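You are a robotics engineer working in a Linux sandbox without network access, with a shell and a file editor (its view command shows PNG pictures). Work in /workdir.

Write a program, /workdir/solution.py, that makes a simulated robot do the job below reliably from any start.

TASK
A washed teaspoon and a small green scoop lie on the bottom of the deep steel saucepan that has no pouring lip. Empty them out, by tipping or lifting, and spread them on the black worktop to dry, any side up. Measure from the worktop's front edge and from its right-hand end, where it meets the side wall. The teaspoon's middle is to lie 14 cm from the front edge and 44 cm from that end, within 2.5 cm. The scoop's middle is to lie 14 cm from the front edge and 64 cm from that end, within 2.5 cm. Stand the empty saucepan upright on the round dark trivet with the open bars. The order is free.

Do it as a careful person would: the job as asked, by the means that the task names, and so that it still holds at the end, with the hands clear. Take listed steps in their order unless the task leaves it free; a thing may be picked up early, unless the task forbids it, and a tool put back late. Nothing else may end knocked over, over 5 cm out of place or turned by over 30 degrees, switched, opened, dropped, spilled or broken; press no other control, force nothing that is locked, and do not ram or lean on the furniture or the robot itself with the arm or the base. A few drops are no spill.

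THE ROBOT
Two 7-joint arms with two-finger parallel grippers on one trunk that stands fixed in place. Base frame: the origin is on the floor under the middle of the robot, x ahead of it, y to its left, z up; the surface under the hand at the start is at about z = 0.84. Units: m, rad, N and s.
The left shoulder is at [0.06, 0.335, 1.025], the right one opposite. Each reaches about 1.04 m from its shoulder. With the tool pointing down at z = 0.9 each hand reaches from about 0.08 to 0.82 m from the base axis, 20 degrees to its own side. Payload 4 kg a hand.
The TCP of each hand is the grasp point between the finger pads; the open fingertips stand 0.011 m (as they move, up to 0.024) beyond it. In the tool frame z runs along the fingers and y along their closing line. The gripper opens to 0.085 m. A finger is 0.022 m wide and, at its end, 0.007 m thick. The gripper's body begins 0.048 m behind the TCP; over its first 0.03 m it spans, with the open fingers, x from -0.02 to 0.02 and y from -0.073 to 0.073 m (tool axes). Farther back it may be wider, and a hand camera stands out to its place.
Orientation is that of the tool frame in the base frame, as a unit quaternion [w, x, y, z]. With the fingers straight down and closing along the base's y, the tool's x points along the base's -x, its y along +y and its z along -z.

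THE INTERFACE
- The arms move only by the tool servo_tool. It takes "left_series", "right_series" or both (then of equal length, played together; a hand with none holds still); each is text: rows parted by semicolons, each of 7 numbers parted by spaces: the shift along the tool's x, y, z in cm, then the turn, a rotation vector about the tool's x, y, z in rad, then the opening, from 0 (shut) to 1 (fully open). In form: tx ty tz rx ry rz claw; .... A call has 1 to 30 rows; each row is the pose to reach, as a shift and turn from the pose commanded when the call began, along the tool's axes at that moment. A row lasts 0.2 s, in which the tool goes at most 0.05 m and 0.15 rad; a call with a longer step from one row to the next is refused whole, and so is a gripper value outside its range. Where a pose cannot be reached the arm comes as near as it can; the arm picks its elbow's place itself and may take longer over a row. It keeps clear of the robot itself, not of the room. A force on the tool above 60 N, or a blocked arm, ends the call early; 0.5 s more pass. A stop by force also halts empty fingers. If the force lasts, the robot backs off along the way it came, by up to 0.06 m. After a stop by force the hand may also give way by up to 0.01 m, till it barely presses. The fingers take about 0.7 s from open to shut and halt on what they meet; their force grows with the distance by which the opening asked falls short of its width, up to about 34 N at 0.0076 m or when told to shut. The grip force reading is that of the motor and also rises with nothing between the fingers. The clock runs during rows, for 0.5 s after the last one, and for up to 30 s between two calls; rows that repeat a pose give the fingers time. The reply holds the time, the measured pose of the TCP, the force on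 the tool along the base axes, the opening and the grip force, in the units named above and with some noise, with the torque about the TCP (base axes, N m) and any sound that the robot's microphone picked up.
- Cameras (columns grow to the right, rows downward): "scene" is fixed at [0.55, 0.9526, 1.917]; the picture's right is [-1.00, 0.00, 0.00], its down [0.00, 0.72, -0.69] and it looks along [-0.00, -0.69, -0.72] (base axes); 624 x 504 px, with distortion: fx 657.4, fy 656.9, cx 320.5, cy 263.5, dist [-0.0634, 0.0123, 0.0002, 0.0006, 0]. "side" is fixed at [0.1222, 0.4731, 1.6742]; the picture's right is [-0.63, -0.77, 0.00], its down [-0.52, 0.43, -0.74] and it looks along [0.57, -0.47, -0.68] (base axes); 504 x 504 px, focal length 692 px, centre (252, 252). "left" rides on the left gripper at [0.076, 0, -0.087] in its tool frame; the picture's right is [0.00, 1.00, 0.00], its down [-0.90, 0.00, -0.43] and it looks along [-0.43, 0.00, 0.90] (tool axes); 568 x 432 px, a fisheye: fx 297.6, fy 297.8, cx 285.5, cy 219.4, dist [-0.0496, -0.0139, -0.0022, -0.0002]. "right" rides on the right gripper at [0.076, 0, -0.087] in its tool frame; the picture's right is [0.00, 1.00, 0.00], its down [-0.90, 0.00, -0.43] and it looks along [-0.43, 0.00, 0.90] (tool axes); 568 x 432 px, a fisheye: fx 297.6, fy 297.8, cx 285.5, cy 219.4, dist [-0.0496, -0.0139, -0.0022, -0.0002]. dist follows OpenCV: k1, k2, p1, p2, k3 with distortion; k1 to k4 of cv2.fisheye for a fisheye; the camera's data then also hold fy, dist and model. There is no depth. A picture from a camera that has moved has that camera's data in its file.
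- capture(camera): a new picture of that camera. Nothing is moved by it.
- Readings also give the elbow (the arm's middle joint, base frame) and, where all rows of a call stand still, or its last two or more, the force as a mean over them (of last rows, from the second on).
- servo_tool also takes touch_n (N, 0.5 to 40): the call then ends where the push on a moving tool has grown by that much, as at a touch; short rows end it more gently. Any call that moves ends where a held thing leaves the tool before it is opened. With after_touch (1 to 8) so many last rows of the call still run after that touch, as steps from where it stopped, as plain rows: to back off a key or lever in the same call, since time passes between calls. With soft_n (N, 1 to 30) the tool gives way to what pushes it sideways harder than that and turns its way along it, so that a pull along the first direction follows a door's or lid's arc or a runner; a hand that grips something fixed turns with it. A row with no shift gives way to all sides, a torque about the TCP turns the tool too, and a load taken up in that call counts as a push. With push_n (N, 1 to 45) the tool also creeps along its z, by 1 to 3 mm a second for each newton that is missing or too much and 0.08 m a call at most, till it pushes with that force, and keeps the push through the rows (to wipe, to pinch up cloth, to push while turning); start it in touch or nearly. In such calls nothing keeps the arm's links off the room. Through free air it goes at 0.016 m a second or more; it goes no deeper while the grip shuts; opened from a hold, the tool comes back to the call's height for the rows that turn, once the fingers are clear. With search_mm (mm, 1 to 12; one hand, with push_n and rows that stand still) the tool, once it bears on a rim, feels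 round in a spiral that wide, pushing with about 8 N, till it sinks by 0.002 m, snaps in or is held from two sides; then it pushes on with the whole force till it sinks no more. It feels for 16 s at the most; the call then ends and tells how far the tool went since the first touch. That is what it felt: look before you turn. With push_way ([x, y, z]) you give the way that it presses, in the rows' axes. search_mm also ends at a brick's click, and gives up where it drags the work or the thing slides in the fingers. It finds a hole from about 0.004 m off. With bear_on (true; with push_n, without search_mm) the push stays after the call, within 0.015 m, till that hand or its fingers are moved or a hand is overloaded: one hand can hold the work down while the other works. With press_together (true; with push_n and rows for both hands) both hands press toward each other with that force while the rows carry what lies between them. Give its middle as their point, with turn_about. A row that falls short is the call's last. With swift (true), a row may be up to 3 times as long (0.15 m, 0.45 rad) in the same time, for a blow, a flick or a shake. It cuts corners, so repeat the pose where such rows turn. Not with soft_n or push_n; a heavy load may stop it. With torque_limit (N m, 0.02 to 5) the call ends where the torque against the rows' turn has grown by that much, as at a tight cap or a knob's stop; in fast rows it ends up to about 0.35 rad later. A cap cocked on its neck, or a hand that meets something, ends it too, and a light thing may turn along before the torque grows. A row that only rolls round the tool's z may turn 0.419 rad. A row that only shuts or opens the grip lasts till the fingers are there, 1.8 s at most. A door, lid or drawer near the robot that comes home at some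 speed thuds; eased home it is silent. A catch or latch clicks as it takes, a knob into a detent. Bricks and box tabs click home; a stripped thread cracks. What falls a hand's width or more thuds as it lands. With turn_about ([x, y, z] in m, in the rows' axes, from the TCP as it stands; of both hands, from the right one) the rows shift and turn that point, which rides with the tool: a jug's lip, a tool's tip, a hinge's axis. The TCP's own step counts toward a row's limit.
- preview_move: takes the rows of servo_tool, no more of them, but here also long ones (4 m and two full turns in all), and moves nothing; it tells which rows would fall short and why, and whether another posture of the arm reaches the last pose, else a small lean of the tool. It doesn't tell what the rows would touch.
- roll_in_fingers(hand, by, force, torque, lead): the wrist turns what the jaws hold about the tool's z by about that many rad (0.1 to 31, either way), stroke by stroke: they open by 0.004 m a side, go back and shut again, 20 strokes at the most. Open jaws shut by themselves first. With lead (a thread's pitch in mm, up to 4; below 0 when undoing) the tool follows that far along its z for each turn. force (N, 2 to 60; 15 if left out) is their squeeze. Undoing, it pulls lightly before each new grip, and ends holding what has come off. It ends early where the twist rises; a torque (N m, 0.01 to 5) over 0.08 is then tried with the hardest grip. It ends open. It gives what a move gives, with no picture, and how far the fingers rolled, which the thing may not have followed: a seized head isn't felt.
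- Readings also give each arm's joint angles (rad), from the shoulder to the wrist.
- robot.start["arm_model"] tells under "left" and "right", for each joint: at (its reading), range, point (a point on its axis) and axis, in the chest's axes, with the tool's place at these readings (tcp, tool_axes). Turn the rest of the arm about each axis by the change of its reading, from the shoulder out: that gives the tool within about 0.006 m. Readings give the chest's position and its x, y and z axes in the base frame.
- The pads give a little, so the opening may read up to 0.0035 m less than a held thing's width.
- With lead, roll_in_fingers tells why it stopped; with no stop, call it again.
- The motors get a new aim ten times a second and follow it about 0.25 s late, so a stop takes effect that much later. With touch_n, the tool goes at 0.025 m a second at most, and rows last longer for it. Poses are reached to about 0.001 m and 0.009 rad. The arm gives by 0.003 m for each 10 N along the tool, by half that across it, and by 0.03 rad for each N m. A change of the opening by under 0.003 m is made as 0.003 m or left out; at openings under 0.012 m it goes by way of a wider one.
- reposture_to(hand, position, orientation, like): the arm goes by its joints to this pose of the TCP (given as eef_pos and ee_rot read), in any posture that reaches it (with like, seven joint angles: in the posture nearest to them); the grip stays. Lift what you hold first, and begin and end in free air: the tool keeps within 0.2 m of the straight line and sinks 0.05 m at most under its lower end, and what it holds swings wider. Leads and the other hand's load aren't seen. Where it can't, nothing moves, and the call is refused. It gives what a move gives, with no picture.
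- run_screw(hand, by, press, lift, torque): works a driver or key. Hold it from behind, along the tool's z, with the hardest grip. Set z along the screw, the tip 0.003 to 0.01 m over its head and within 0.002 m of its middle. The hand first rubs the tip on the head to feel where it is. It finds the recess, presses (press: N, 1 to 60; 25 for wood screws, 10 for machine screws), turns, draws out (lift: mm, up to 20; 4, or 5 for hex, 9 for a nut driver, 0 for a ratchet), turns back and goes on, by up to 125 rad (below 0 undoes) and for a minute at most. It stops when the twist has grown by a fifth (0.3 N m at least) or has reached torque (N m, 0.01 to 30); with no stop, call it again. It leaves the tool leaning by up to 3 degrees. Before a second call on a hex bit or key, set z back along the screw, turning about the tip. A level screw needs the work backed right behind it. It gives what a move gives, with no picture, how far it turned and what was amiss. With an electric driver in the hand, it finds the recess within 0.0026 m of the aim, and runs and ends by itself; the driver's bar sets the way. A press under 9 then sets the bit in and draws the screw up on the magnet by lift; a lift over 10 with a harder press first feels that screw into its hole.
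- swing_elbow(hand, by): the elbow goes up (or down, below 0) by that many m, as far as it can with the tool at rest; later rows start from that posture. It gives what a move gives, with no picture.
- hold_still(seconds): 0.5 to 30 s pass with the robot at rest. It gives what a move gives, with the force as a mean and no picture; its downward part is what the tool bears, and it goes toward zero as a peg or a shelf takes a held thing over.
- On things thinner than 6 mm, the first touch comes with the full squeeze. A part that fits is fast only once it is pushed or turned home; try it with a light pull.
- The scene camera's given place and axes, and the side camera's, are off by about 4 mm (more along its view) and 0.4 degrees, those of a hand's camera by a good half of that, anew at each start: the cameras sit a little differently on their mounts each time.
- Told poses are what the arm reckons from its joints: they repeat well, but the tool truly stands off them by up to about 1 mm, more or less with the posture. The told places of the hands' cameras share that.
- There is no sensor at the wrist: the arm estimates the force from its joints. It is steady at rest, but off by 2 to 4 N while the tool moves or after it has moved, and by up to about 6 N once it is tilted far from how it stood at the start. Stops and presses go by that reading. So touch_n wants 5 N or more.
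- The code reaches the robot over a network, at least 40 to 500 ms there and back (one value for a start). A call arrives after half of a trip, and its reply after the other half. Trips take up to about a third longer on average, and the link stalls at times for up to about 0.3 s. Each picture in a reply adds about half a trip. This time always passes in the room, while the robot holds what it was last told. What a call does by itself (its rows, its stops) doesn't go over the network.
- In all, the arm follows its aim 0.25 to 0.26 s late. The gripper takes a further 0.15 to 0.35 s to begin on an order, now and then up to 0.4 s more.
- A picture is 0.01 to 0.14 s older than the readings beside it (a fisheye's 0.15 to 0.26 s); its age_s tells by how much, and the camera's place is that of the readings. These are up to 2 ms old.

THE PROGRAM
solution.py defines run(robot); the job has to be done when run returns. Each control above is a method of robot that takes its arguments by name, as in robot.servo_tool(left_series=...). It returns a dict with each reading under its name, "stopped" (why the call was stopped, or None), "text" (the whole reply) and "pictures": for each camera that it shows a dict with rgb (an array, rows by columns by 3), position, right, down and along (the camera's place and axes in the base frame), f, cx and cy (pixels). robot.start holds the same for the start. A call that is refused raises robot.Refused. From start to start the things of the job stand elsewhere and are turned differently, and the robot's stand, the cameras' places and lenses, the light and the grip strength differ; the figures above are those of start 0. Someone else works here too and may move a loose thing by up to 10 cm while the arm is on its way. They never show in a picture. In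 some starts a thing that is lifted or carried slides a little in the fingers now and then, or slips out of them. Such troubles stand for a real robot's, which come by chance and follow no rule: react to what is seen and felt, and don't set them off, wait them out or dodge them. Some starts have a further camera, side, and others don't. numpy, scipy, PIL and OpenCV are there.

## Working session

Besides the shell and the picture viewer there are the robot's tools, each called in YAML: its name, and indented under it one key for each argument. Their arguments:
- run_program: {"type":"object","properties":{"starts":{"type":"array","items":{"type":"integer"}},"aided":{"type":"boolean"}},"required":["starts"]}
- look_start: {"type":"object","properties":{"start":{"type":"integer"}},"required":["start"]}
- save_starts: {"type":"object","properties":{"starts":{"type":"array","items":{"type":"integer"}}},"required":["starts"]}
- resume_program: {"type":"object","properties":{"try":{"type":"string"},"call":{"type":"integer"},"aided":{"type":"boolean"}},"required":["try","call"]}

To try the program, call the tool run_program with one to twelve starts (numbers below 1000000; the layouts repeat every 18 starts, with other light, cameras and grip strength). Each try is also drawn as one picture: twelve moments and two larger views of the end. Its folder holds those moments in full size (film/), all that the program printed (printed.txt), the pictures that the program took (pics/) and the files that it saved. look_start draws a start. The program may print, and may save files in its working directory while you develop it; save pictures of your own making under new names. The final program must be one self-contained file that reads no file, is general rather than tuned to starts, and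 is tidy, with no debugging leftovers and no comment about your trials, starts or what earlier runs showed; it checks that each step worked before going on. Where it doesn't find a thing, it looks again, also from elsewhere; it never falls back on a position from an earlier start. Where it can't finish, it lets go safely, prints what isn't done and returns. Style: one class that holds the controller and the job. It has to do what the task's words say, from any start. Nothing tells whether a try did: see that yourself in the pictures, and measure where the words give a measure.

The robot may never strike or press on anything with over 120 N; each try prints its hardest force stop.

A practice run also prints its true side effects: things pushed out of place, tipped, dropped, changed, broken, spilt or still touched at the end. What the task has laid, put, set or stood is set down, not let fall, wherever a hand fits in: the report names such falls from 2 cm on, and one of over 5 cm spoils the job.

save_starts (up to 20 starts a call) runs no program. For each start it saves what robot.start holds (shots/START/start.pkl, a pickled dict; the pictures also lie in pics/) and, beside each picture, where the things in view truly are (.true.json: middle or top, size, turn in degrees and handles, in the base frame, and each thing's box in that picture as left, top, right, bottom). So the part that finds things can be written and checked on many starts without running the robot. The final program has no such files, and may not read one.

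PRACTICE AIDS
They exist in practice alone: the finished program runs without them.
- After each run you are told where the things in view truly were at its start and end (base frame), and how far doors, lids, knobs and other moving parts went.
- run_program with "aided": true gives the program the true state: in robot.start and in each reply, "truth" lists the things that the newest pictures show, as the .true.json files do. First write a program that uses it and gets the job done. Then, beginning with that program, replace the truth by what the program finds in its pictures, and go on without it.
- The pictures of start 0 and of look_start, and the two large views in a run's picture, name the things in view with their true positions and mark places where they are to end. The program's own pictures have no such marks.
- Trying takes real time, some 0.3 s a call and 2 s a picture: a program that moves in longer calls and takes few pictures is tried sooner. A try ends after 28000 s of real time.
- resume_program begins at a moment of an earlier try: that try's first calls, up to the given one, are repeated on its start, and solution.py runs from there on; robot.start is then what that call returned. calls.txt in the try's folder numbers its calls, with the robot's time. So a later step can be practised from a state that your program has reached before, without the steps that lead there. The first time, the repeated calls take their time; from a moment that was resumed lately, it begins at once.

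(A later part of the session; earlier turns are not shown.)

```bash
cd /workdir && sed -n 480,930p solution.py
```

```text
    rows = [(*outward[:2], np.cross(point, outward)[2], offset) for line, outward in sides
            for view in views for point, offset in zip(*edge_offsets(view, frame, line, outward))]
    terms, offsets = np.split(np.reshape(rows, (-1, 4)), [3], axis=1)
    fit = np.zeros((3, 1))
    for scale in (0.02, 0.01, 0.007, 0.005, 0.005, 0.005):
        weights = 1 / (1 + ((terms @ fit - offsets) / scale) ** 2)
        fit = np.linalg.lstsq(terms * weights, offsets * weights, rcond=None)[0]
    front, end, lever = terms[np.abs(terms @ fit - offsets)[:, 0] < 0.005].T
    by_goals = np.abs(lever - np.mean([y for _, y in GOALS.values()])) < 0.2
    if min(np.count_nonzero(front[by_goals]), np.count_nonzero(end)) < 50:
        return None
    return frame @ flat(fit[0, 0], fit[1, 0], 0, fit[2, 0])


def best_match(view, frame, shapes, headings, cell, reach=((0, DEPTH), (0, 1.3)), order=1):
    """The best pose in a level plane for a shape of one or more outlines, and its score."""
    grid = level_grid(frame, *reach, cell)
    field, seen = (edges if order == 1 else fine_lines)(view, grid)
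    best, best_score = frame, -1.0
    for heading in headings:
        maps = [match_map(field, seen, shape, heading, cell, order) for shape in shapes]
        scores = np.min(maps, axis=0)
        spot = np.unravel_index(scores.argmax(), scores.shape)
        if scores[spot] > best_score:
            best, best_score = flat(*grid[spot], heading_of(frame) + heading), scores[spot]
    return best, best_score


def without_walls(view, worktop):
    """The view without the bright walls, against which steel doesn't stand out."""
    ground = level_grid(worktop, (-0.5, DEPTH), (0.0, 1.8), 0.0399)
    return {**view, "clear": view["clear"] & silhouette(view, [ground])}


def fit_pan(view, worktop, start, spread):
    """The pan's pose near a start, fitted to its rim and handle, and how well each of them fits."""
    view, rim, handle = without_walls(view, worktop), rim_outline(), handle_outline()
    to_foot = shift(z=-PAN_HEIGHT)
    found = start @ shift(z=PAN_HEIGHT)
    for width, share in ((0.004, 1.0), (0.0015, 0.3)):
        def score(rims):
            return (outline_fit(view, rim, rims @ to_foot, width)
                    + 0.3 * outline_fit(view, handle, rims @ to_foot, 2 * width))
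        found = polish(score, found, share * np.array(spread))
    found = found @ to_foot
    return (found, outline_fit(view, rim, found[None], 0.002)[0],
            outline_fit(view, handle, found[None], 0.004)[0])


def detect_pan(view, worktop):
    """The pose of the pan anywhere in a view, and how well its rim and its handle fit."""
    view = without_walls(view, worktop)
    fits = []
    for height in (PAN_HEIGHT, PAN_HEIGHT + TRIVET_HEIGHT):
        rim, _ = best_match(view, worktop @ shift(z=height), [rim_outline()], [0.0], 0.004)
        poses = rim @ flat(0, 0, -PAN_HEIGHT, degrees(0, 358.5, 1.5))
        start = poses[outline_fit(view, handle_outline(), poses, 0.005).argmax()]
        fits.append(fit_pan(view, worktop, start, UPRIGHT))
    level = max(fits, key=lambda fit: fit[1])
    tilted = fit_pan(view, worktop, level[0], ASLANT)
    return tilted if sum(tilted[1:]) > sum(level[1:]) + 0.1 else level


def measure_sag(view, worktop, pan):
    """The angle by which a pan that is held by its handle hangs below a given pose."""
    angles = degrees(-3, 18, 0.25)
    scores = outline_fit(without_walls(view, worktop), rim_outline(), pan @ sagging(angles), 0.003)
    return angles[scores.argmax()]


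def detect_trivet(view, worktop):
    """The pose of the trivet's top anywhere in a view, and how well its ring and bars fit."""
    shape = trivet_outline()
    top = worktop @ shift(z=TRIVET_HEIGHT)
    found, _ = best_match(view, top, [shape], degrees(0, 175, 5), 0.003)
    found = polish(lambda poses: outline_fit(view, shape, poses, 0.003), found,
                   (0.002, 0.002, 0, 0, 0, 0.04), 6)
    return found, outline_fit(view, shape, found[None], 0.003)[0]


def detect_ring(view, worktop, pan):
    """The pose of the trivet's top if its ring shows from under the pan, and how well it fits."""
    pan = fit_pan(view, worktop, pan, ASLANT)[0]
    body = np.vstack([circle(PAN_RADIUS + 0.005, PAN_HEIGHT), circle(PAN_FLOOR_RADIUS - 0.004, 0)])
    view = without(without_walls(view, worktop), pan, [body, pan_blocks()[1]], 1)
    offsets = np.arange(-SIDE_BY_SIDE, SIDE_BY_SIDE, 0.003)
    poses = flat(*combinations(pan[0, 3] + offsets, pan[1, 3] + offsets), TOP + TRIVET_HEIGHT)
    scores = outline_fit(view, outline(circle(TRIVET_RADIUS, -0.003, 72)), poses, 0.0035)
    return poses[scores.argmax()], scores.max()


def floor_and_worktop(view, pan):
    """The view without the pan's wall and handle."""
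    floor = circle(PAN_FLOOR_RADIUS + 0.001, PAN_FLOOR + UTENSIL_HEIGHT)
    within = view["clear"].copy()
    for ring in (floor, circle(PAN_INSIDE, PAN_HEIGHT)):
        within &= silhouette(view, [carry(pan, ring)])
    return {**view, "clear": without(view, pan, pan_blocks(), 5)["clear"] | within}


def detect_teaspoon(view, near, reach):
    """The teaspoon's pose within reach of a place, and how well its bowl and handle fit."""
    green = cv2.dilate((cv2.blur(view["green"], (5, 5)) > 1.0).astype(np.uint8), square(9))
    view = {**view, "clear": view["clear"] & (1 - green)}
    window = ((-reach - 0.07, reach + 0.07),) * 2
    found, score = best_match(view, near @ shift(z=UTENSIL_HEIGHT), spoon_outlines(),
                              degrees(0, 357, 3), 0.0015, window, order=2)
    return found @ shift(z=-UTENSIL_HEIGHT), score


def detect_scoop(view, near, reach):
    """The scoop's pose within reach of a place, and how like it the greenest patch there is."""
    cell, window = 0.001, (-reach - 0.04, reach + 0.04)
    grid = level_grid(near @ shift(z=UTENSIL_HEIGHT), window, window, cell)
    green, seen = sample(view, "green", grid)
    green = cv2.GaussianBlur(green * seen, (0, 0), 1.0)
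    peak = cv2.blur(green, (9, 9)).max()
    mask = cv2.morphologyEx((green > 0.4 * peak).astype(np.uint8), cv2.MORPH_CLOSE, square(7))
    count, labels = cv2.connectedComponents(mask)
    if count < 2:
        return near, 0.0
    patch = labels == 1 + np.bincount(labels.ravel(), green.ravel())[1:].argmax()
    depth = distance_transform_edt(patch) * cell
    bowl = grid[depth > 0.8 * depth.max()].mean(0)
    handle = grid[patch] - bowl
    length = np.linalg.norm(handle, axis=1)
    if not (0.0085 < depth.max() < 0.02 and 0.035 < length.max() < 0.085):
        return near, 0.0
    heading = np.arctan2(*handle[length > 0.022].mean(0)[1::-1])
    return flat(*bowl[:2], near[2, 3], heading) @ shift(-SCOOP_BOWL), min(peak / 2, 1.0)


def clutter_gaps(views, worktop, pan):
    """For a grid over the worktop, the distance to the nearest thing that isn't part of the job."""
    grid = level_grid(worktop, (-OVERREACH, DEPTH), (0, 1.4), CELL)
    bare, covered = np.zeros((2, *grid.shape[:2]), bool)
    x, y, _ = np.moveaxis(inside(worktop, grid), -1, 0)
    for view in views:
        grey, seen = sample(without(view, pan, pan_blocks(), 8), "grey", grid)
        seen &= (x > 0.01) & (x < DEPTH - 0.03) & (y > 0.03)
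        if seen.any():
            dark = grey < np.median(grey[seen]) + 0.7
            bare |= seen & dark
            covered |= seen & ~dark
    taken = cv2.morphologyEx((covered & ~bare).astype(np.uint8), cv2.MORPH_OPEN, square(3))
    # A far corner counts as taken, so that a bare worktop has distances too.
    taken[-1, -1] = 1
    return (distance_transform_edt(1 - taken) - 1) * CELL


class SaucepanJob:
    """Finds the things, plans the arms' moves, and does the job one checked step at a time."""

    def __init__(self, robot):
        self.robot = robot
        self.state = robot.start
        self.arms = {hand: self.read_arm(hand) for hand in HANDS}
        self.openings = {hand: min(self.width(hand), FULL_OPENING) for hand in HANDS}
        self.rests = {hand: self.joints(hand) for hand in HANDS}
        self.first_tools = {hand: self.tool(hand) for hand in HANDS}
        self.first_views = {name: self.view_of(name, robot.start)
                            for name in robot.start["pictures"]}
        self.random = np.random.default_rng(0)
        self.worktop = self.clutter = None
        self.surveyed = False
        self.places = {}
        self.done = set()
        self.mishaps = 0

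    # Readings and the arms' geometry

    def tool(self, hand):
        w, x, y, z = self.state[hand + "_ee_rot"]
        return pose(self.state[hand + "_eef_pos"], Rotation.from_quat([x, y, z, w]).as_rotvec())

    def joints(self, hand):
        return np.array(self.state[hand + "_joint angles"], float)

    def width(self, hand):
        return float(self.state[hand + "_width"])

    def upward_force(self, hand):
        return float(self.state[hand + "_wrist_force"][2])

    def read_arm(self, hand):
        model = self.state["arm_model"][hand]
        axes = np.array(self.state["chest axes"])
        chest = pose(self.state["chest position"], Rotation.from_matrix(axes.T).as_rotvec())
        tool_turn = Rotation.from_matrix(np.transpose(model["tool_axes"])).as_rotvec()
        return {
            "at": np.array(model["at"]),
            "range": np.array(model["range"]),
            "tool": chest @ pose(model["tcp"], tool_turn),
            "points": carry(chest, np.array(model["point"])),
            "axes": np.array(model["axis"]) @ axes,
        }

    def shoulder(self, hand):
        return self.arms[hand]["points"][1]

    def chain(self, hand, joints):
        """The tool's pose and the joints' points and axes at given joint angles."""
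        arm = self.arms[hand]
        angles = (joints - arm["at"])[..., None]
        turns = pose(arm["points"], arm["axes"] * angles) @ pose(-arm["points"])
        total, points, axes = np.eye(4), [], []
        for index in range(7):
            total = total @ turns[..., index, :, :]
            points.append(total[..., :3, :3] @ arm["points"][index] + total[..., :3, 3])
            axes.append(total[..., :3, :3] @ arm["axes"][index])
        return total @ arm["tool"], np.stack(points, -2), np.stack(axes, -2)

    def solve(self, hand, joints, targets, rounds, freedom=1.0):
        """The joint angles that reach poses by the least motion, and by how much they miss."""
        for _ in range(rounds + 1):
            reached = joints
            tool, points, axes = self.chain(hand, joints)
            error = np.concatenate([targets[..., :3, 3] - tool[..., :3, 3],
                                    turn_of(targets @ np.linalg.inv(tool))], -1)
            columns = np.concatenate([np.cross(axes, tool[..., None, :3, 3] - points), axes], -1)
            weighted = columns * np.reshape(freedom, (-1, 1))
            normal = np.swapaxes(columns, -1, -2) @ weighted + 1e-4 * np.eye(6)
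            step = (weighted @ np.linalg.solve(normal, error[..., None]))[..., 0]
            joints = joints + step / np.maximum(np.abs(step).max(-1, keepdims=True) / 0.4, 1)
            joints[..., 3] = joints[..., 3].clip(0.05)
        return reached, np.abs(error).max(-1)

    def posture(self, hand, targets, elbow):
        """Elbow-up joint angles for poses, with the upper arm rolled by a given angle."""
        wrists = wrist_of(targets) - self.shoulder(hand)
        upward = np.sign(self.arms[hand]["axes"][0][2])
        joints = np.tile([0.0, 0.6, elbow, 1.2, 0.0, 1.0, 0.0], (len(targets), 1))
        joints[:, 0] = upward * np.arctan2(wrists[:, 1], wrists[:, 0])
        joints[:, 6] = heading_of(np.linalg.inv(self.chain(hand, joints)[0]) @ targets)
        return wrap(self.solve(hand, joints, targets, 12, (1, 1, 0, 1, 1, 1, 1))[0])

    def limbs(self, hand, joints):
        """The tool's pose, and points along the arm from the shoulder to the TCP."""
        tool, points, _ = self.chain(hand, joints)
        knots = np.concatenate([points[..., 1::2, :], tool[..., None, :3, 3]], -2)
        shares = np.linspace(0, 1, 6)[1:, None]
        line = knots[..., :-1, None, :] * (1 - shares) + knots[..., 1:, None, :] * shares
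        return tool, line.reshape(*line.shape[:-3], -1, 3)

    def load_cost(self, hand, track, pans):
        """A cost for the load on the shoulder of an arm that bears the pan along a track."""
        tool, points, _ = self.chain(hand, track)
        places = np.stack([points[..., 3, :], points[..., 5, :], tool[..., :3, 3],
                           pans[..., :3, 3]], -2)
        levers = np.linalg.norm((places - points[..., 1:2, :])[..., :2], axis=-1)
        reserve = SHOULDER_LIMIT - (levers @ MASSES).max(1)
        return np.where(reserve > 0, 3 * (0.2 - reserve).clip(0), np.inf)

    # Free room

    def room_gap(self, points):
        """How far points are from the walls, the wall cupboards and other things on the worktop."""
        x, y, z = np.moveaxis(inside(self.worktop, points), -1, 0)
        rows = np.round((x + OVERREACH) / CELL).astype(int).clip(0, self.clutter.shape[0] - 1)
        columns = np.round(y / CELL).astype(int).clip(0, self.clutter.shape[1] - 1)
        return np.minimum.reduce([y - WALL_FITTINGS, DEPTH - x,
                                  block_gap(CUPBOARD_FRONT - x, CUPBOARD_BOTTOM - z),
                                  block_gap(self.clutter[rows, columns], z - CLUTTER_HEIGHT)])

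    def arm_gap(self, hand, joints, other_joints):
        """How far an arm is from the room, from what may stand under it and from the other arm."""
        tool, line = self.limbs(hand, joints)
        other = self.limbs(OTHER[hand], other_joints)[1]
        links = line[..., :-2, :]
        return np.minimum.reduce([
            self.room_gap(links).min(-1) - LINK_RADIUS,
            links[..., 2].min(-1) - TOP - PAN_HEIGHT - LINK_RADIUS + 0.03,
            self.room_gap(carry(tool, hand_points(0.06)[::3])).min(-1),
            np.linalg.norm(line[..., None, :] - other, axis=-1).min((-1, -2)) - ARMS_APART,
        ])

    def follow(self, hand, paths, elbow):
        """The joint angles along tool paths, and a cost for nearing limits: infinite past one."""
        joints, track, worst = self.posture(hand, paths[:, 0], elbow), [], 0
        for index in range(paths.shape[1]):
            joints, error = self.solve(hand, joints, paths[:, index], 4)
            track.append(joints)
            worst = np.maximum(worst, error)
        track = np.stack(track, 1)
        low, high = self.arms[hand]["range"].T
        slack = np.minimum(track - low, high - track).min((1, 2))
        gap = self.arm_gap(hand, track, self.rests[OTHER[hand]]).min(1)
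        swing = np.abs(np.diff(track, axis=1, prepend=track[:, :1])).max((1, 2))
        strain = 2 * (0.5 - slack).clip(0) + 15 * (0.05 - gap).clip(0) + 2 * (swing - 0.4).clip(0)
        possible = (worst < 0.002) & (slack > 0.15) & (gap > 0.015) & (swing < 0.8)
        return track, np.where(possible, strain, np.inf)

    def choose(self, paths, costs, allowed=None, pans=None, batches=6):
        """The best of some tool paths that an arm can follow: its hand, index and first posture."""
        # After mishaps some chance is mixed in, so that a way that fails isn't tried for ever.
        costs = costs + self.random.random(len(costs)) * min(0.3 * self.mishaps, 1.0)
        queues = {}
        for hand in HANDS:
            spans = np.linalg.norm(wrist_of(paths) - self.shoulder(hand), axis=-1)
            near = np.flatnonzero((spans.min(1) > WRIST_REACH[0]) & (spans.max(1) < WRIST_REACH[1]))
            queues[hand] = near[np.argsort(costs[near] + 5 * (spans[near].max(1) - 0.68).clip(0))]
        for elbow, batch in product((0.0, 0.6, -0.6), range(batches)):
            options = []
            for hand, queue in queues.items():
                picks = queue[batch * 150:][:150]
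                if len(picks) and allowed:
                    picks = picks[allowed(picks)]
                if len(picks):
                    track, total = self.follow(hand, paths[picks], elbow)
                    if pans is not None:
                        total += self.load_cost(hand, track, pans[picks])
                    way = np.abs(track[:, 0] - self.joints(hand)).max(1)
                    total += costs[picks] + 0.15 * way + 0.3 * self.is_out(OTHER[hand])
                    best = total.argmin()
                    options.append((total[best], hand, picks[best], track[best, 0]))
            if options and min(options)[0] < np.inf:
                return min(options)[1:]
        return None

    # Moves

    def is_out(self, hand):
        return np.abs(self.tool(hand) - self.chain(hand, self.rests[hand])[0]).max() > 0.03

    def holds(self, hand):
        return self.openings[hand] == 0 and self.width(hand) > 0.001

    def servo(self, hand, targets, **options):
        steps = np.linalg.inv(self.tool(hand)) @ targets
        claw = np.full((len(steps), 1), min(self.openings[hand] / FULL_OPENING, 1.0))
        rows = np.hstack([100 * steps[:, :3, 3], turn_of(steps), claw])
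        series = "; ".join(" ".join(f"{number:.4f}" for number in row) for row in rows)
        self.state = self.robot.servo_tool(**{hand + "_series": series}, **options)

    def move(self, hand, targets, step=0.03, **options):
        """Takes the tool through poses till something stops it; tells whether it got to the end."""
        rows = [self.tool(hand)]
        for target in np.reshape(targets, (-1, 4, 4)):
            change = np.linalg.inv(rows[-1]) @ target
            size = max(np.linalg.norm(change[:3, 3]), np.linalg.norm(turn_of(change)) / 4)
            rows += list(between(rows[-1], target, np.linspace(0, 1, int(size / step) + 2)[1:]))
        for first in range(1, len(rows), 30):
            part = np.array(rows[first:first + 30])
            self.servo(hand, part, **options)
            if self.state["stopped"] or np.linalg.norm((self.tool(hand) - part[-1])[:3, 3]) > 0.012:
                return False
        return True

    def go(self, hand, targets, step=0.03, **options):
        """A move that has to reach its end."""
        if not self.move(hand, targets, step, **options):
            reason = self.state["stopped"] or "out of reach"
            raise RuntimeError(f"the {hand} hand fell short ({reason})")

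    def grip(self, hand, opening):
        if abs(opening - self.openings[hand]) > 0.001:
            self.openings[hand] = opening
            self.servo(hand, self.tool(hand)[None])

    def take(self, hand, name, narrowest, widest):
        """Shuts the fingers on a thing; opens them again if what they hold isn't of its width."""
        opening = self.openings[hand]
        self.grip(hand, 0.0)
        if not (self.holds(hand) and narrowest < self.width(hand) < widest):
            self.grip(hand, opening)
            raise RuntimeError(f"the fingers missed the {name}")

    def reposture(self, hand, joints, splits=2):
        target = self.chain(hand, joints)[0]
        x, y, z, w = Rotation.from_matrix(target[:3, :3]).as_quat().tolist()
        try:
            self.state = self.robot.reposture_to(hand=hand, position=target[:3, 3].tolist(),
                                                 orientation=[w, x, y, z], like=joints.tolist())
        except self.robot.Refused:
            if not splits:
                raise
            self.reposture(hand, (self.joints(hand) + joints) / 2, splits - 1)
            self.reposture(hand, joints, splits - 1)
        if self.state["stopped"]:
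            raise RuntimeError(f"the {hand} arm was stopped on its way ({self.state['stopped']})")

    def travel(self, hand, goal):
        """Takes an empty hand to a posture by the joints, over two others where it has to."""
        direct = np.linspace(self.joints(hand), goal, 4)
        low, high = self.arms[hand]["range"].T
        spread = np.outer((0, 1, 1, 0), (0.5, 1, 0.3, 1, 0.3, 1, 0))
        for count, scale in ((1, 0.0), (150, 0.15), (150, 0.3), (300, 0.5)):
            detours = scale * spread * self.random.standard_normal((count, 4, 7))
            routes = (direct + detours).clip(low, high)
            tracks = np.linspace(routes[:, :-1], routes[:, 1:], 14, axis=2).reshape(count, -1, 7)
            points = carry(self.chain(hand, tracks)[0], hand_points(self.openings[hand])[::2])
            gaps = [self.arm_gap(hand, tracks, self.joints(OTHER[hand])),
                    points[..., 2].min(-1) - TOP - 0.03]
            if "pan" in self.places:
                gaps.append(pan_gap(self.places["pan"], points).min(-1))
            free = np.all([gap.min(1) > min(0.025, *gap[0, [0, -1]]) - 0.003 for gap in gaps], 0)
            if free.any():
                lengths = np.linalg.norm(np.diff(routes[free], axis=1), axis=-1).sum(1)
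                for joints in routes[free][lengths.argmin(), 1:] if scale else [goal]:
                    self.reposture(hand, joints)
                return
        raise RuntimeError(f"there is no free way for the {hand} arm")

    def park(self, hand):
        if self.is_out(hand):
            self.travel(hand, self.rests[hand])

    def bring(self, hand, joints, opening):
        """Gets the other arm out of the way and this one to a posture."""
        self.park(OTHER[hand])
        self.travel(hand, joints)
        self.grip(hand, opening)

    def choose_rests(self):
        """Picks for each arm a folded posture, as far out to its own side as the room allows."""
        for hand, side in zip(HANDS, (1, -1)):
            over_shoulder = flat(*self.shoulder(hand)[:2], TOP + 0.31, -side * degrees(-30, 30, 5))
            joints = self.posture(hand, over_shoulder @ shift(0.31) @ aim(0), 0.0)
            gaps = self.arm_gap(hand, joints, self.rests[OTHER[hand]])
            self.rests[hand] = joints[np.minimum(gaps, 0.03).argmax()]

    def let_go(self):
        """Sets down whatever a hand holds, and lifts the hands clear."""
        self.state = self.robot.hold_still(seconds=0.5)
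        for hand in HANDS:
            if self.holds(hand):
                drop = shift(z=TOP - self.tool(hand)[2, 3])
                self.move(hand, drop @ self.tool(hand), 0.003, touch_n=7)
                self.grip(hand, self.width(hand) + 0.02)
            height = self.tool(hand)[2, 3] - TOP
            if height < 0.14:
                self.move(hand, shift(z=0.15 - height) @ self.tool(hand), 0.005, touch_n=20)

    # Looking

    def view_of(self, camera, reply):
        view = make_view(reply["pictures"][camera])
        if camera in HANDS:
            fingers_and_body = hand_blocks(np.clip(self.width(camera), 0, FULL_OPENING))[:13]
            view = without(view, self.tool(camera), fingers_and_body, 4)
        return view

    def snap(self, camera):
        return self.view_of(camera, self.robot.capture(camera=camera))

    def look(self, spot, points, distance, tried=(), slant=0.0):
        """A hand's view of points about a spot, near a given slant, from a place not yet tried."""
        headings, slants = combinations(degrees(0, 345, 15), degrees(-10, 50, 10))
        tools = aim(headings, slants + CAMERA_PITCH - 0.17)
        eyes = spot[:3, 3] - distance * aim(headings, slants)[:, :3, 2]
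        tools[:, :3, 3] = eyes - tools[:, :3, :3] @ CAMERA_PLACE
```

```bash
cd /workdir && sed -n 930,1373p solution.py
```

```text
        tools[:, :3, 3] = eyes - tools[:, :3, :3] @ CAMERA_PLACE
        as_at_first = carry(self.first_tools["left"] @ np.linalg.inv(tools), points)
        shown = sample(self.first_views["left"], "grey", as_at_first)[1].mean(1)
        costs = 2 * np.abs(slants - slant) + 4 * (1 - shown)
        for view in tried:
            costs += 3 * (np.linalg.norm(eyes - view["place"], axis=1) < 0.09)
        plan = self.choose(tools[:, None], costs)
        if plan is None:
            raise RuntimeError("no hand can get a view of the place")
        hand, _, joints = plan
        self.bring(hand, joints, FULL_OPENING)
        return self.snap(hand)

    def detect(self, name, view, near=None, reach=0.09):
        """The pose of a thing in a view, or None, and whether the view leaves no doubt about it."""
        if name == "pan":
            found, rim, handle = detect_pan(view, self.worktop)
            return (found if rim > 0.65 else None), rim > 0.8 and handle > 0.6
        if "pan" in self.places:
            view = floor_and_worktop(view, self.places["pan"])
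        if name == "trivet":
            found, score = detect_trivet(view, self.worktop)
            return (found if score > 0.35 else None), score > 0.55
        detector = detect_teaspoon if name == "teaspoon" else detect_scoop
        found, score = detector(view, flat(*near[:2, 3], self.floor_under(near)), reach)
        found[2, 3] = self.floor_under(found)
        return (found if score > 0.35 else None), score > 0.45

    def in_pan(self, place):
        return apart(place, self.places["pan"]) < PAN_INSIDE

    def floor_under(self, place):
        if self.in_pan(place):
            return self.places["pan"][2, 3] + PAN_FLOOR
        return TOP + TRIVET_HEIGHT * (apart(place, self.places["trivet"]) < TRIVET_RADIUS)

    def find(self, name, hints=()):
        """Finds a thing from close above: where it was, at hinted places, then all over."""
        known = [self.places[name]] if name in self.places else []
        queue = [*known, *hints, *known, *(self.worktop @ shift(x, y) for x, y in SEARCH_SPOTS)]
        points, distance = circle(TRIVET_RADIUS if name == "trivet" else 0.07, 0.0, 12), 0.26
        if name == "pan":
            points = np.vstack([circle(PAN_RADIUS, PAN_HEIGHT, 12), handle_edge(1)[:8]])
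            distance = 0.30
        tried = []
        while queue and len(tried) < 14:
            spot = queue.pop(0)
            try:
                view = self.look(spot, carry(spot, points), distance, tried)
            except RuntimeError:
                self.let_go()
                continue
            tried.append(view)
            found, sure = self.detect(name, view, spot, 0.16)
            if found is None:
                continue
            if sure and apart(found, spot) < 0.06:
                self.places[name] = found
                return view
            if sum(apart(found, pose(old["place"])) < 0.15 for old in tried) < 3:
                queue.insert(0, found)
        raise RuntimeError(f"the {name} was not found")

    def find_worktop(self):
        """Finds the worktop roughly, with the hands turned if need be; gives the views it took."""
        views = dict(self.first_views)
        for _ in range(3):
            worktop = search_worktop(views.values())
            if worktop is not None:
                self.worktop, self.clutter = worktop, clutter_gaps([], worktop, None)
                return views
            for hand in HANDS:
                roll = -np.sign(self.joints(hand)[6]) * 1.2
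                self.go(hand, self.tool(hand) @ flat(0, 0, 0, roll))
            views = {camera: self.snap(camera) for camera in views}
        raise RuntimeError("the worktop's edges were not found")

    def survey(self):
        """Measures the worktop, finds the trivet and the pan, and maps what else stands about."""
        views = self.find_worktop()
        close = [views.pop(hand) for hand in HANDS]
        for name in ("pan", "trivet"):
            sightings = [self.detect(name, view) for view in [*views.values(), *close]]
            for found, _ in sorted(sightings, key=lambda sighting: not sighting[1]):
                if found is not None:
                    self.places.setdefault(name, found)
        self.choose_rests()
        along = np.arange(0.05, 0.75, 0.03)
        border = carry(self.worktop, np.vstack([vec(0, along, 0), vec(0.6 * along, 0, 0)]))
        for x, y in MEASURING_SPOTS:
            close.append(self.look(self.worktop @ shift(x, y), border, 0.4, close[2:]))
            refined = refine_worktop(close, self.worktop)
            if refined is not None:
                self.worktop = refined
                break
        close += [self.find("trivet"), self.find_pan()]
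        self.clutter = clutter_gaps(close, self.worktop, self.places["pan"])
        self.surveyed = True
        return close[-1]

    def find_pan(self):
        """Finds the pan, and how it rests on the worktop or the trivet; gives a view from above."""
        views = [self.find("pan")]
        pan = self.places["pan"]
        raised = pan[2, 3] > TOP + TRIVET_HEIGHT / 2
        if raised or apart(pan, self.places["trivet"]) < SIDE_BY_SIDE:
            if not self.look_under(pan, views) and not raised:
                self.find("trivet")

        def fit(stance):
            return sum(sum(fit_pan(view, self.worktop, stance, UPRIGHT)[1:]) for view in views)

        self.places["pan"] = max(stances(pan, self.places["trivet"]), key=fit)
        return views[0]

    def look_under(self, pan, views):
        """Adds slanting views of the pan till the trivet is seen under it; tells whether it is."""
        rings = [detect_ring(views[0], self.worktop, pan)]
        for _ in range(3):
            views.append(self.look(pan, carry(pan, np.vstack(pan_blocks())[::4]), 0.33, views, 0.7))
            rings.append(detect_ring(views[-1], self.worktop, pan))
            ring, score = max(rings, key=lambda sighting: sighting[1])
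            if score > 0.55:
                self.places["trivet"] = ring
                return True
        return False

    def spot_trivet(self, view):
        """Follows the trivet if a view shows it moved; tells whether the view shows it at all."""
        found, sure = self.detect("trivet", view)
        if sure and apart(found, self.places["trivet"]) > 0.015:
            self.places["trivet"] = found
        return sure

    def check_pan(self, view):
        """Makes sure that the pan has not been moved; gives its pose as a view shows it."""
        found = fit_pan(view, self.worktop, self.places["pan"], AT_REST)[0]
        view = without_walls(view, self.worktop)
        rim = outline_fit(view, rim_outline(), found[None], 0.002, least=0.15)[0]
        if rim < 0.4 or apart(found, self.places["pan"]) > 0.012:
            raise RuntimeError("the pan is no longer where it was")
        return found

    # The utensils

    def goal(self, name):
        return self.worktop @ shift(*GOALS[name])

    def check_laid(self, name):
        """Looks whether a utensil that was laid down lies at its goal."""
        self.done.discard(name)
        self.find(name, [self.places["pan"]])
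        place = self.places[name]
        if apart(place, self.goal(name)) < LAID_WITHIN and not self.in_pan(place):
            self.done.add(name)

    def grasps(self, name):
        """The best ways to take a utensil where it lies: holds, openings, widths and costs."""
        place, pan = self.places[name], self.places["pan"]
        others = [carry(self.places[other], utensil_points(other)) for other in GOALS
                  if other != name and other in self.places]
        found = []
        for grip, (offset, slack, price) in product(GRIPS[name], JAW_SETTINGS):
            along, width, highest, skew, grip_price = grip
            opening = width + 2 * slack
            twists = np.linspace(-skew, skew, 5 if skew > 0.3 else 3)
            flip, twist, tilt, lean = combinations((0, np.pi), twists, *[degrees(-36, 36, 6)] * 2)
            holds = flat(along, 0, 0.008, flip + twist) @ shift(y=offset) @ aim(0, tilt, lean)
            points, shut = hand_points(opening), hand_points(width)
            lowest = carry(holds, np.vstack([points, shut]))[..., 2].min(1)
            holds = holds @ shift(z=(lowest - 0.001) / -holds[:, 2, 2])
            tips = (holds @ shift(z=shut[:, 2].max()))[:, 2, 3]
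            placed = carry(place @ holds, points)
            gaps = pan_gap(pan, placed, self.in_pan(place)).min(1)
            costs = (price + grip_price + 0.6 * np.abs(tilt) + 1.5 * np.abs(lean)
                     + 0.6 * np.abs(twist) + 150 * (0.011 - gaps).clip(0))
            for other in others:
                fingertips = placed[:, points[:, 2] > 0.015, None]
                nearest = np.linalg.norm(fingertips - other, axis=-1).min((1, 2))
                costs += 150 * (0.012 - nearest).clip(0)
            keep = (gaps > 0.002) & (tips < highest)
            found += [(hold, opening, width, cost) for hold, cost in zip(holds[keep], costs[keep])]
        found.sort(key=lambda grasp: grasp[-1])
        return [grasp for grasp in found if grasp[-1] < found[0][-1] + 1.3 + 0.2 * self.mishaps]

    def plan_fetch(self, name, grasps, pan, batches=6):
        """A plan to lay a utensil at its goal with the pan standing at a given pose, or None."""
        place, lifts = self.places[name], [PAN_HEIGHT + 0.015, 0.03]
        high = shift(z=lifts[0])
        if self.in_pan(place):
            place, lifts = pan @ np.linalg.inv(self.places["pan"]) @ place, lifts[:1]
        turns, lifts = combinations(degrees(-90, 90, 30), lifts)
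        goals = flat(*self.goal(name)[:3, 3], heading_of(place) + turns)
        across = between(shift(z=lifts) @ place, shift(z=lifts + place[2, 3] - TOP) @ goals,
                         np.linspace(0, 1, 8))
        starts = np.broadcast_to([high @ place, place], (len(goals), 2, 4, 4))
        ways = np.concatenate([starts, across, goals[:, None], (high @ goals)[:, None]], axis=1)
        gaps = pan_gap(pan, carry(ways[:, 2:], utensil_points(name))).min(2)
        free = np.flatnonzero(gaps.min(1) > np.minimum(0.008, gaps[:, 0] - 0.001))
        if not grasps or not len(free):
            return None
        grasp, way = combinations(np.arange(len(grasps)), free)
        holds, openings, widths, costs = map(np.array, zip(*grasps))
        paths = ways[way] @ holds[grasp, None]

        def clears_pan(picks):
            return pan_gap(pan, carry(paths[picks, 3:], hand_points(0.05))).min((1, 2)) > 0.008

        costs = costs[grasp] + 0.3 * np.abs(turns[way]) + 4 * lifts[way]
        plan = self.choose(paths, costs, clears_pan, batches=batches)
        if plan is None:
            return None
        hand, index, joints = plan
        return hand, joints, paths[index], openings[grasp[index]], widths[grasp[index]]

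    def check_in_pan(self, name, view):
        """Makes sure that neither the pan nor a utensil in it has been moved."""
        self.check_pan(view)
        place = self.places[name]
        shown = sample(view, "grey", carry(place[None], utensil_points(name)))[1].all()
        found, sure = self.detect(name, view, self.places["pan"])
        if shown and sure and apart(found, place) > 0.02:
            raise RuntimeError(f"the {name} is no longer where it was")

    def fetch(self, name, hand, joints, path, opening, width):
        """Picks a utensil up, lays it at its goal and looks where it lies."""
        above, grasp, *across, goal, away = path
        self.bring(hand, joints, opening)
        if self.in_pan(self.places[name]):
            self.check_in_pan(name, self.snap(hand))
        self.go(hand, [above, shift(z=0.006) @ grasp], 0.005, touch_n=8)
        self.move(hand, shift(z=-0.005) @ grasp, 0.0015, touch_n=6)
        # The fingertips are to end on the floor when shut, though they swing and may stand aslant.
        lowest = [carry(grasp, hand_points(span))[:, 2].min() for span in (opening, width)]
        height = self.tool(hand)[2, 3] + max(lowest[0] - lowest[1] + 0.0005, -0.0015)
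        self.go(hand, shift(z=0.005) @ self.tool(hand))
        self.go(hand, shift(z=height - grasp[2, 3]) @ grasp)
        self.take(hand, name, width / 2 - 0.003, width + 0.008)
        self.go(hand, across[0], 0.015)
        self.go(hand, [*across[1:], shift(z=0.015) @ goal], 0.025)
        if not self.holds(hand):
            raise RuntimeError(f"the {name} slipped out")
        self.move(hand, shift(z=-0.005) @ goal, 0.002, touch_n=6)
        self.grip(hand, opening)
        self.places[name] = self.goal(name)
        self.move(hand, [shift(z=0.02) @ goal, away], 0.02)
        self.check_laid(name)

    # The pan

    def stand(self):
        """Where the pan is to stand: on the trivet's middle, but clear of the back wall."""
        x, y, z = inside(self.worktop, self.places["trivet"][:3, 3])
        return self.worktop @ shift(min(x, DEPTH - PAN_RADIUS - 0.009), y, z)

    def pan_ways(self, pan, ends, lift):
        """The poses for which a hand takes the pan to each of some ends; which ways are free."""
        sag = PAN_INSIDE * tilt_of(pan)
        start = shift(z=max(TOP + lift + sag - pan[2, 3], 0.012)) @ pan
        across = between(start, shift(z=TOP + lift - ends[:, 2, 3]) @ ends, np.linspace(0, 1, 10))
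        high = shift(z=0.07)
        starts = np.broadcast_to([high @ pan, pan], (len(ends), 2, 4, 4))
        ways = np.concatenate([starts, across, ends[:, None], (high @ ends)[:, None]], axis=1)
        gaps = self.room_gap(carry(ways[:, 1:-1], np.vstack(pan_blocks()))).min(2)
        return ways, gaps.min(1) > np.minimum(0.004, gaps[:, 0] - 0.002)

    def plan_carry(self, pan, batches=6):
        """A plan to take the pan by its handle from a given pose to the trivet, or None."""
        turns = degrees(-120, 120, 8)
        ends = flat(*self.stand()[:3, 3], heading_of(pan) + turns)
        ways, free = self.pan_ways(pan, ends, TRIVET_HEIGHT + 0.026)
        goals = np.array([self.goal(name)[:3, 3] for name in GOALS])
        overhang = np.array([(0.07 - pan_gap(end, goals).min()).clip(0) for end in ends])
        ways, costs = ways[free], (0.3 * np.abs(turns) + 10 * overhang)[free]
        plan = self.choose(ways @ HANDLE_HOLD, costs, pans=ways, batches=batches)
        if plan is None:
            return None
        hand, index, joints = plan
        return hand, joints, ways[index]

    def set_pan_down(self, hand, end, opening):
        """Lowers the pan till it touches and on till the hand no longer bears it, and leaves it."""
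        if not self.holds(hand):
            raise RuntimeError("the pan slipped out")
        hanging = self.upward_force(hand)
        self.move(hand, shift(z=-0.003) @ end, 0.002, touch_n=7)
        for _ in range(6):
            if self.upward_force(hand) < hanging + PAN_WEIGHT:
                self.go(hand, shift(z=-0.003) @ self.tool(hand))
        self.grip(hand, opening)
        self.move(hand, shift(z=0.07) @ self.tool(hand), 0.015)

    def carry_pan(self, hand, joints, way):
        """Carries the pan by its handle toward the trivet, watching both, and sets it down."""
        above, start, lifted, *_, over, _, _ = way
        self.bring(hand, joints, HANDLE_OPENING)
        self.check_pan(self.snap(hand))
        self.go(hand, [above, start] @ HANDLE_HOLD, 0.005, touch_n=8)
        seen = np.linalg.inv(self.tool(hand)) @ self.check_pan(self.snap(hand))
        self.take(hand, "pan's handle", 0.014, 0.03)
        pan = lifted
        self.go(hand, pan @ HANDLE_HOLD, 0.006)
        for _ in range(20):
            view = self.snap(hand)
            sag = measure_sag(view, self.worktop, self.tool(hand) @ seen)
            hold = sagging(-sag) @ HANDLE_HOLD
            self.places["pan"] = self.tool(hand) @ np.linalg.inv(hold)
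            self.spot_trivet(view)
            stop = flat(*self.stand()[:2, 3], over[2, 3], heading_of(over))
            if np.abs(self.tool(hand) - pan @ hold).max() > 0.02:
                self.go(hand, pan @ hold, 0.006)
            # A pan that has slid far is set down and taken anew while there is room for that.
            if np.allclose(pan, stop) or (sag > 0.1 and apart(pan, stop) > SIDE_BY_SIDE + 0.01):
                break
            turn = np.linalg.norm(turn_of(np.linalg.inv(pan) @ stop))
            legs = np.ceil(max(apart(pan, stop) / 0.06, turn / 0.35, 1))
            pan = between(pan, stop, [1 / legs])[0]
            self.go(hand, pan @ hold, 0.012)
        height = TOP + TRIVET_HEIGHT * np.allclose(pan, stop)
        self.places["pan"] = flat(*pan[:2, 3], height, heading_of(pan))
        self.set_pan_down(hand, self.places["pan"] @ hold, HANDLE_OPENING)

    def turning_ways(self):
        """The free ways to set the pan down turned, by its place, the most promising first."""
        pan, trivet = self.places["pan"], self.places["trivet"]
        x, y, turns = combinations((-0.04, 0, 0.05), (-0.06, 0, 0.06), degrees(-175, 175, 14))
        spots = carry(self.worktop, inside(self.worktop, pan[:3, 3]) + vec(x, y, 0))
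        ends = flat(spots[:, 0], spots[:, 1], TOP, heading_of(pan) + turns)
        lift = 0.022 + TRIVET_HEIGHT * (apart(pan, trivet) < SIDE_BY_SIDE)
        ways, free = self.pan_ways(pan, ends, lift)
        free &= apart(ends, trivet) > SIDE_BY_SIDE + 0.01
        free &= inside(self.worktop, spots)[:, 0] > 0.13
        for name, length in LENGTHS.items():
            free &= apart(ends, self.goal(name)) > PAN_RADIUS + length / 2 + 0.02
            if not self.in_pan(self.places[name]):
                free &= apart(ends, self.places[name]) > PAN_RADIUS + length / 2 + 0.02
        # The handle is to point at the shoulder of the arm that will carry the pan to the trivet.
        shoulder = min(map(self.shoulder, HANDS), key=lambda point: apart(pose(point), trivet))
        askew = wrap(heading_of(ends) - np.arctan2(*(shoulder - spots).T[1::-1]))
        costs = np.abs(askew) + 6 * np.hypot(x, y) + 0.1 * np.abs(turns)
        return ways[free][np.argsort(costs[free])]

    def plan_turn(self, serves):
        """A plan to move the pan by its rim, if possible to a pose that serves the next step."""
        angle, side, tilt = combinations(degrees(50, 310, 20), (-1, 1), degrees(-12, 12, 12))
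        holds = flat(0, 0, 0, angle) @ shift(*RIM_HOLD) @ aim(side * np.pi / 2, tilt)
        costs = np.abs(np.sin(angle)) + 2 * np.abs(tilt)
        plans = []
        for way in self.turning_ways():
            paths = way @ holds[:, None]
            plan = self.choose(paths, costs, pans=np.broadcast_to(way, paths.shape))
            if plan:
                hand, index, joints = plan
                plans.append((hand, joints, paths[index], way[-2]))
                if serves(way[-2]):
                    return plans[-1]
        if not plans:
            raise RuntimeError("no hand can take the pan by its rim")
        self.mishaps += 1
        return plans[self.random.integers(len(plans))]

    def turn_pan(self, hand, joints, path, pan):
        """Lifts the pan a little by its rim and sets it down at another pose."""
        above, grasp, *across, end, _ = path
        self.bring(hand, joints, RIM_OPENING)
        self.check_pan(self.snap(hand))
        self.go(hand, [above, grasp], 0.005, touch_n=8)
        self.check_pan(self.snap(hand))
        self.take(hand, "pan's rim", 0.0, 0.011)
        self.go(hand, across[0], 0.006)
        self.go(hand, across[1:], 0.015)
        self.places["pan"] = pan
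        self.set_pan_down(hand, end, RIM_OPENING)

    # The job

    def take_stock(self):
        """Looks where the pan and the utensils still to be laid are; gives the view of the pan."""
        self.done.discard("pan")
        view = self.find_pan() if self.surveyed else self.survey()
        pan = self.places["pan"]
        if apart(pan, self.stand()) < STOOD_WITHIN:
            self.done.add("pan")
        for name in GOALS:
            if name not in self.done:
                found, sure = self.detect(name, view, pan, 0.05)
                if sure and self.in_pan(found):
                    self.places[name] = found
                else:
                    self.find(name, [pan, self.goal(name)])
        return view

    def step(self):
        """Does the next thing that is needed; tells whether all was seen to be in place."""
        view = self.take_stock()
        pan = self.places["pan"]
        grasps = {name: self.grasps(name) for name in GOALS if name not in self.done}
        for name in grasps:
            plan = self.plan_fetch(name, grasps[name], pan)
            if plan:
                self.fetch(name, *plan)
                return False
        stuck = [name for name in grasps if self.in_pan(self.places[name])]
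        if stuck:
            self.turn_pan(*self.plan_turn(
                lambda end: any(self.plan_fetch(name, grasps[name], end, 1) for name in stuck)))
        elif "pan" not in self.done:
            if apart(pan, self.places["trivet"]) > SIDE_BY_SIDE and not self.spot_trivet(view):
                self.find("trivet")
            plan = self.plan_carry(pan)
            if plan:
                self.carry_pan(*plan)
            else:
                self.turn_pan(*self.plan_turn(lambda end: self.plan_carry(end, 1)))
        elif grasps:
            raise RuntimeError(f"no hand can take the {' or the '.join(grasps)}")
        else:
            for name in GOALS:
                self.check_laid(name)
        return self.done == {*GOALS, "pan"}

    def work(self):
        """Repeats steps till all is in place or too much has gone wrong, then clears the hands."""
        troubles = (RuntimeError, ValueError, self.robot.Refused)
        for _ in range(MOST_STEPS):
            try:
                if self.mishaps > MOST_MISHAPS or self.step():
                    break
            except troubles as trouble:
                print(f"Trouble: {trouble}.")
                self.mishaps += 1
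                self.let_go()
        if self.worktop is not None:
            for hand in HANDS:
                try:
                    self.park(hand)
                except troubles as trouble:
                    print(f"The {hand} arm stays where it is: {trouble}.")
        left = [name for name in (*GOALS, "pan") if name not in self.done]
        print(f"Not in place: the {', the '.join(left)}." if left else "All is in place.")


def run(robot):
    SaucepanJob(robot).work()
```

```bash
cd /workdir && ls runs/022_start103 runs/022_start103/pics | head -80 && cut -c1-220 runs/022_start103/calls.txt | head -90
```

```text
runs/022_start103:
calls.txt
film
film.png
pics
printed.txt
solution.py

runs/022_start103/pics:
000_left.json
000_left.png
000_right.json
000_right.png
000_scene.json
000_scene.png
000_side.json
000_side.png
005_right.json
005_right.png
010_right.json
010_right.png
012_right.json
012_right.png
016_right.json
016_right.png
033_right.json
033_right.png
036_right.json
036_right.png
040_right.json
040_right.png
054_right.json
054_right.png
058_right.json
058_right.png
074_right.json
074_right.png
077_right.json
077_right.png
082_left.json
082_left.png
084_left.json
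084_left.png
098_left.json
098_left.png
104_right.json
104_right.png
111_left.json
111_left.png
113_left.json
113_left.png
116_left.json
116_left.png
119_left.json
119_left.png
121_left.json
121_left.png
123_left.json
123_left.png
125_left.json
125_left.png
127_left.json
127_left.png
130_left.json
130_left.png
138_left.json
138_left.png
142_left.json
142_left.png
147_left.json
147_left.png
149_left.json
149_left.png
1 13.0 s reposture_to
2 21.1 s reposture_to
3 21.3 s capture
4 23.7 s reposture_to
5 25.3 s reposture_to
6 27.5 s reposture_to
7 27.7 s capture
8 31.1 s reposture_to
9 31.3 s capture
10 40.7 s reposture_to
11 42.4 s servo_tool
12 42.6 s capture
13 50.2 s servo_tool
14 52.5 s servo_tool
15 53.4 s servo_tool
16 54.3 s servo_tool
17 55.8 s servo_tool
18 58.0 s servo_tool
19 62.5 s servo_tool
20 65.6 s servo_tool
21 66.9 s servo_tool
22 69.2 s servo_tool
23 70.8 s reposture_to
24 72.7 s servo_tool
25 72.9 s capture
26 79.8 s reposture_to
27 80.0 s capture
28 85.3 s reposture_to
29 87.0 s servo_tool
30 87.2 s capture
31 92.5 s servo_tool
32 95.2 s servo_tool
33 96.1 s servo_tool
34 97.0 s servo_tool
35 98.5 s servo_tool
36 99.9 s servo_tool
37 101.1 s hold_still
38 106.6 s servo_tool
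39 110.3 s reposture_to
40 112.2 s servo_tool
41 112.3 s capture
42 116.3 s reposture_to
43 118.0 s servo_tool
44 118.2 s capture
45 123.7 s servo_tool
46 126.0 s servo_tool
47 126.8 s servo_tool
48 127.8 s servo_tool
49 129.2 s servo_tool
50 131.5 s servo_tool
51 136.0 s servo_tool
52 138.7 s servo_tool
53 140.0 s servo_tool
54 142.1 s servo_tool
55 143.9 s reposture_to
56 145.4 s servo_tool
57 145.6 s capture
58 148.6 s reposture_to
59 148.7 s capture
60 153.0 s reposture_to
61 159.2 s reposture_to
62 160.9 s servo_tool
63 161.1 s capture
64 165.0 s servo_tool
65 165.1 s capture
66 166.9 s servo_tool
67 168.6 s servo_tool
68 175.4 s servo_tool
69 179.3 s servo_tool
70 182.6 s servo_tool
71 183.6 s servo_tool
72 185.7 s servo_tool
73 187.4 s servo_tool
74 190.0 s reposture_to
75 191.5 s servo_tool
76 191.7 s capture
77 196.1 s reposture_to
78 198.3 s reposture_to
79 200.2 s reposture_to
80 201.8 s reposture_to
81 202.0 s capture
82 205.4 s reposture_to
83 207.2 s reposture_to
84 209.3 s reposture_to
85 216.2 s reposture_to
86 217.5 s servo_tool
87 217.6 s capture
88 221.6 s servo_tool
89 221.8 s capture
90 223.5 s servo_tool
```

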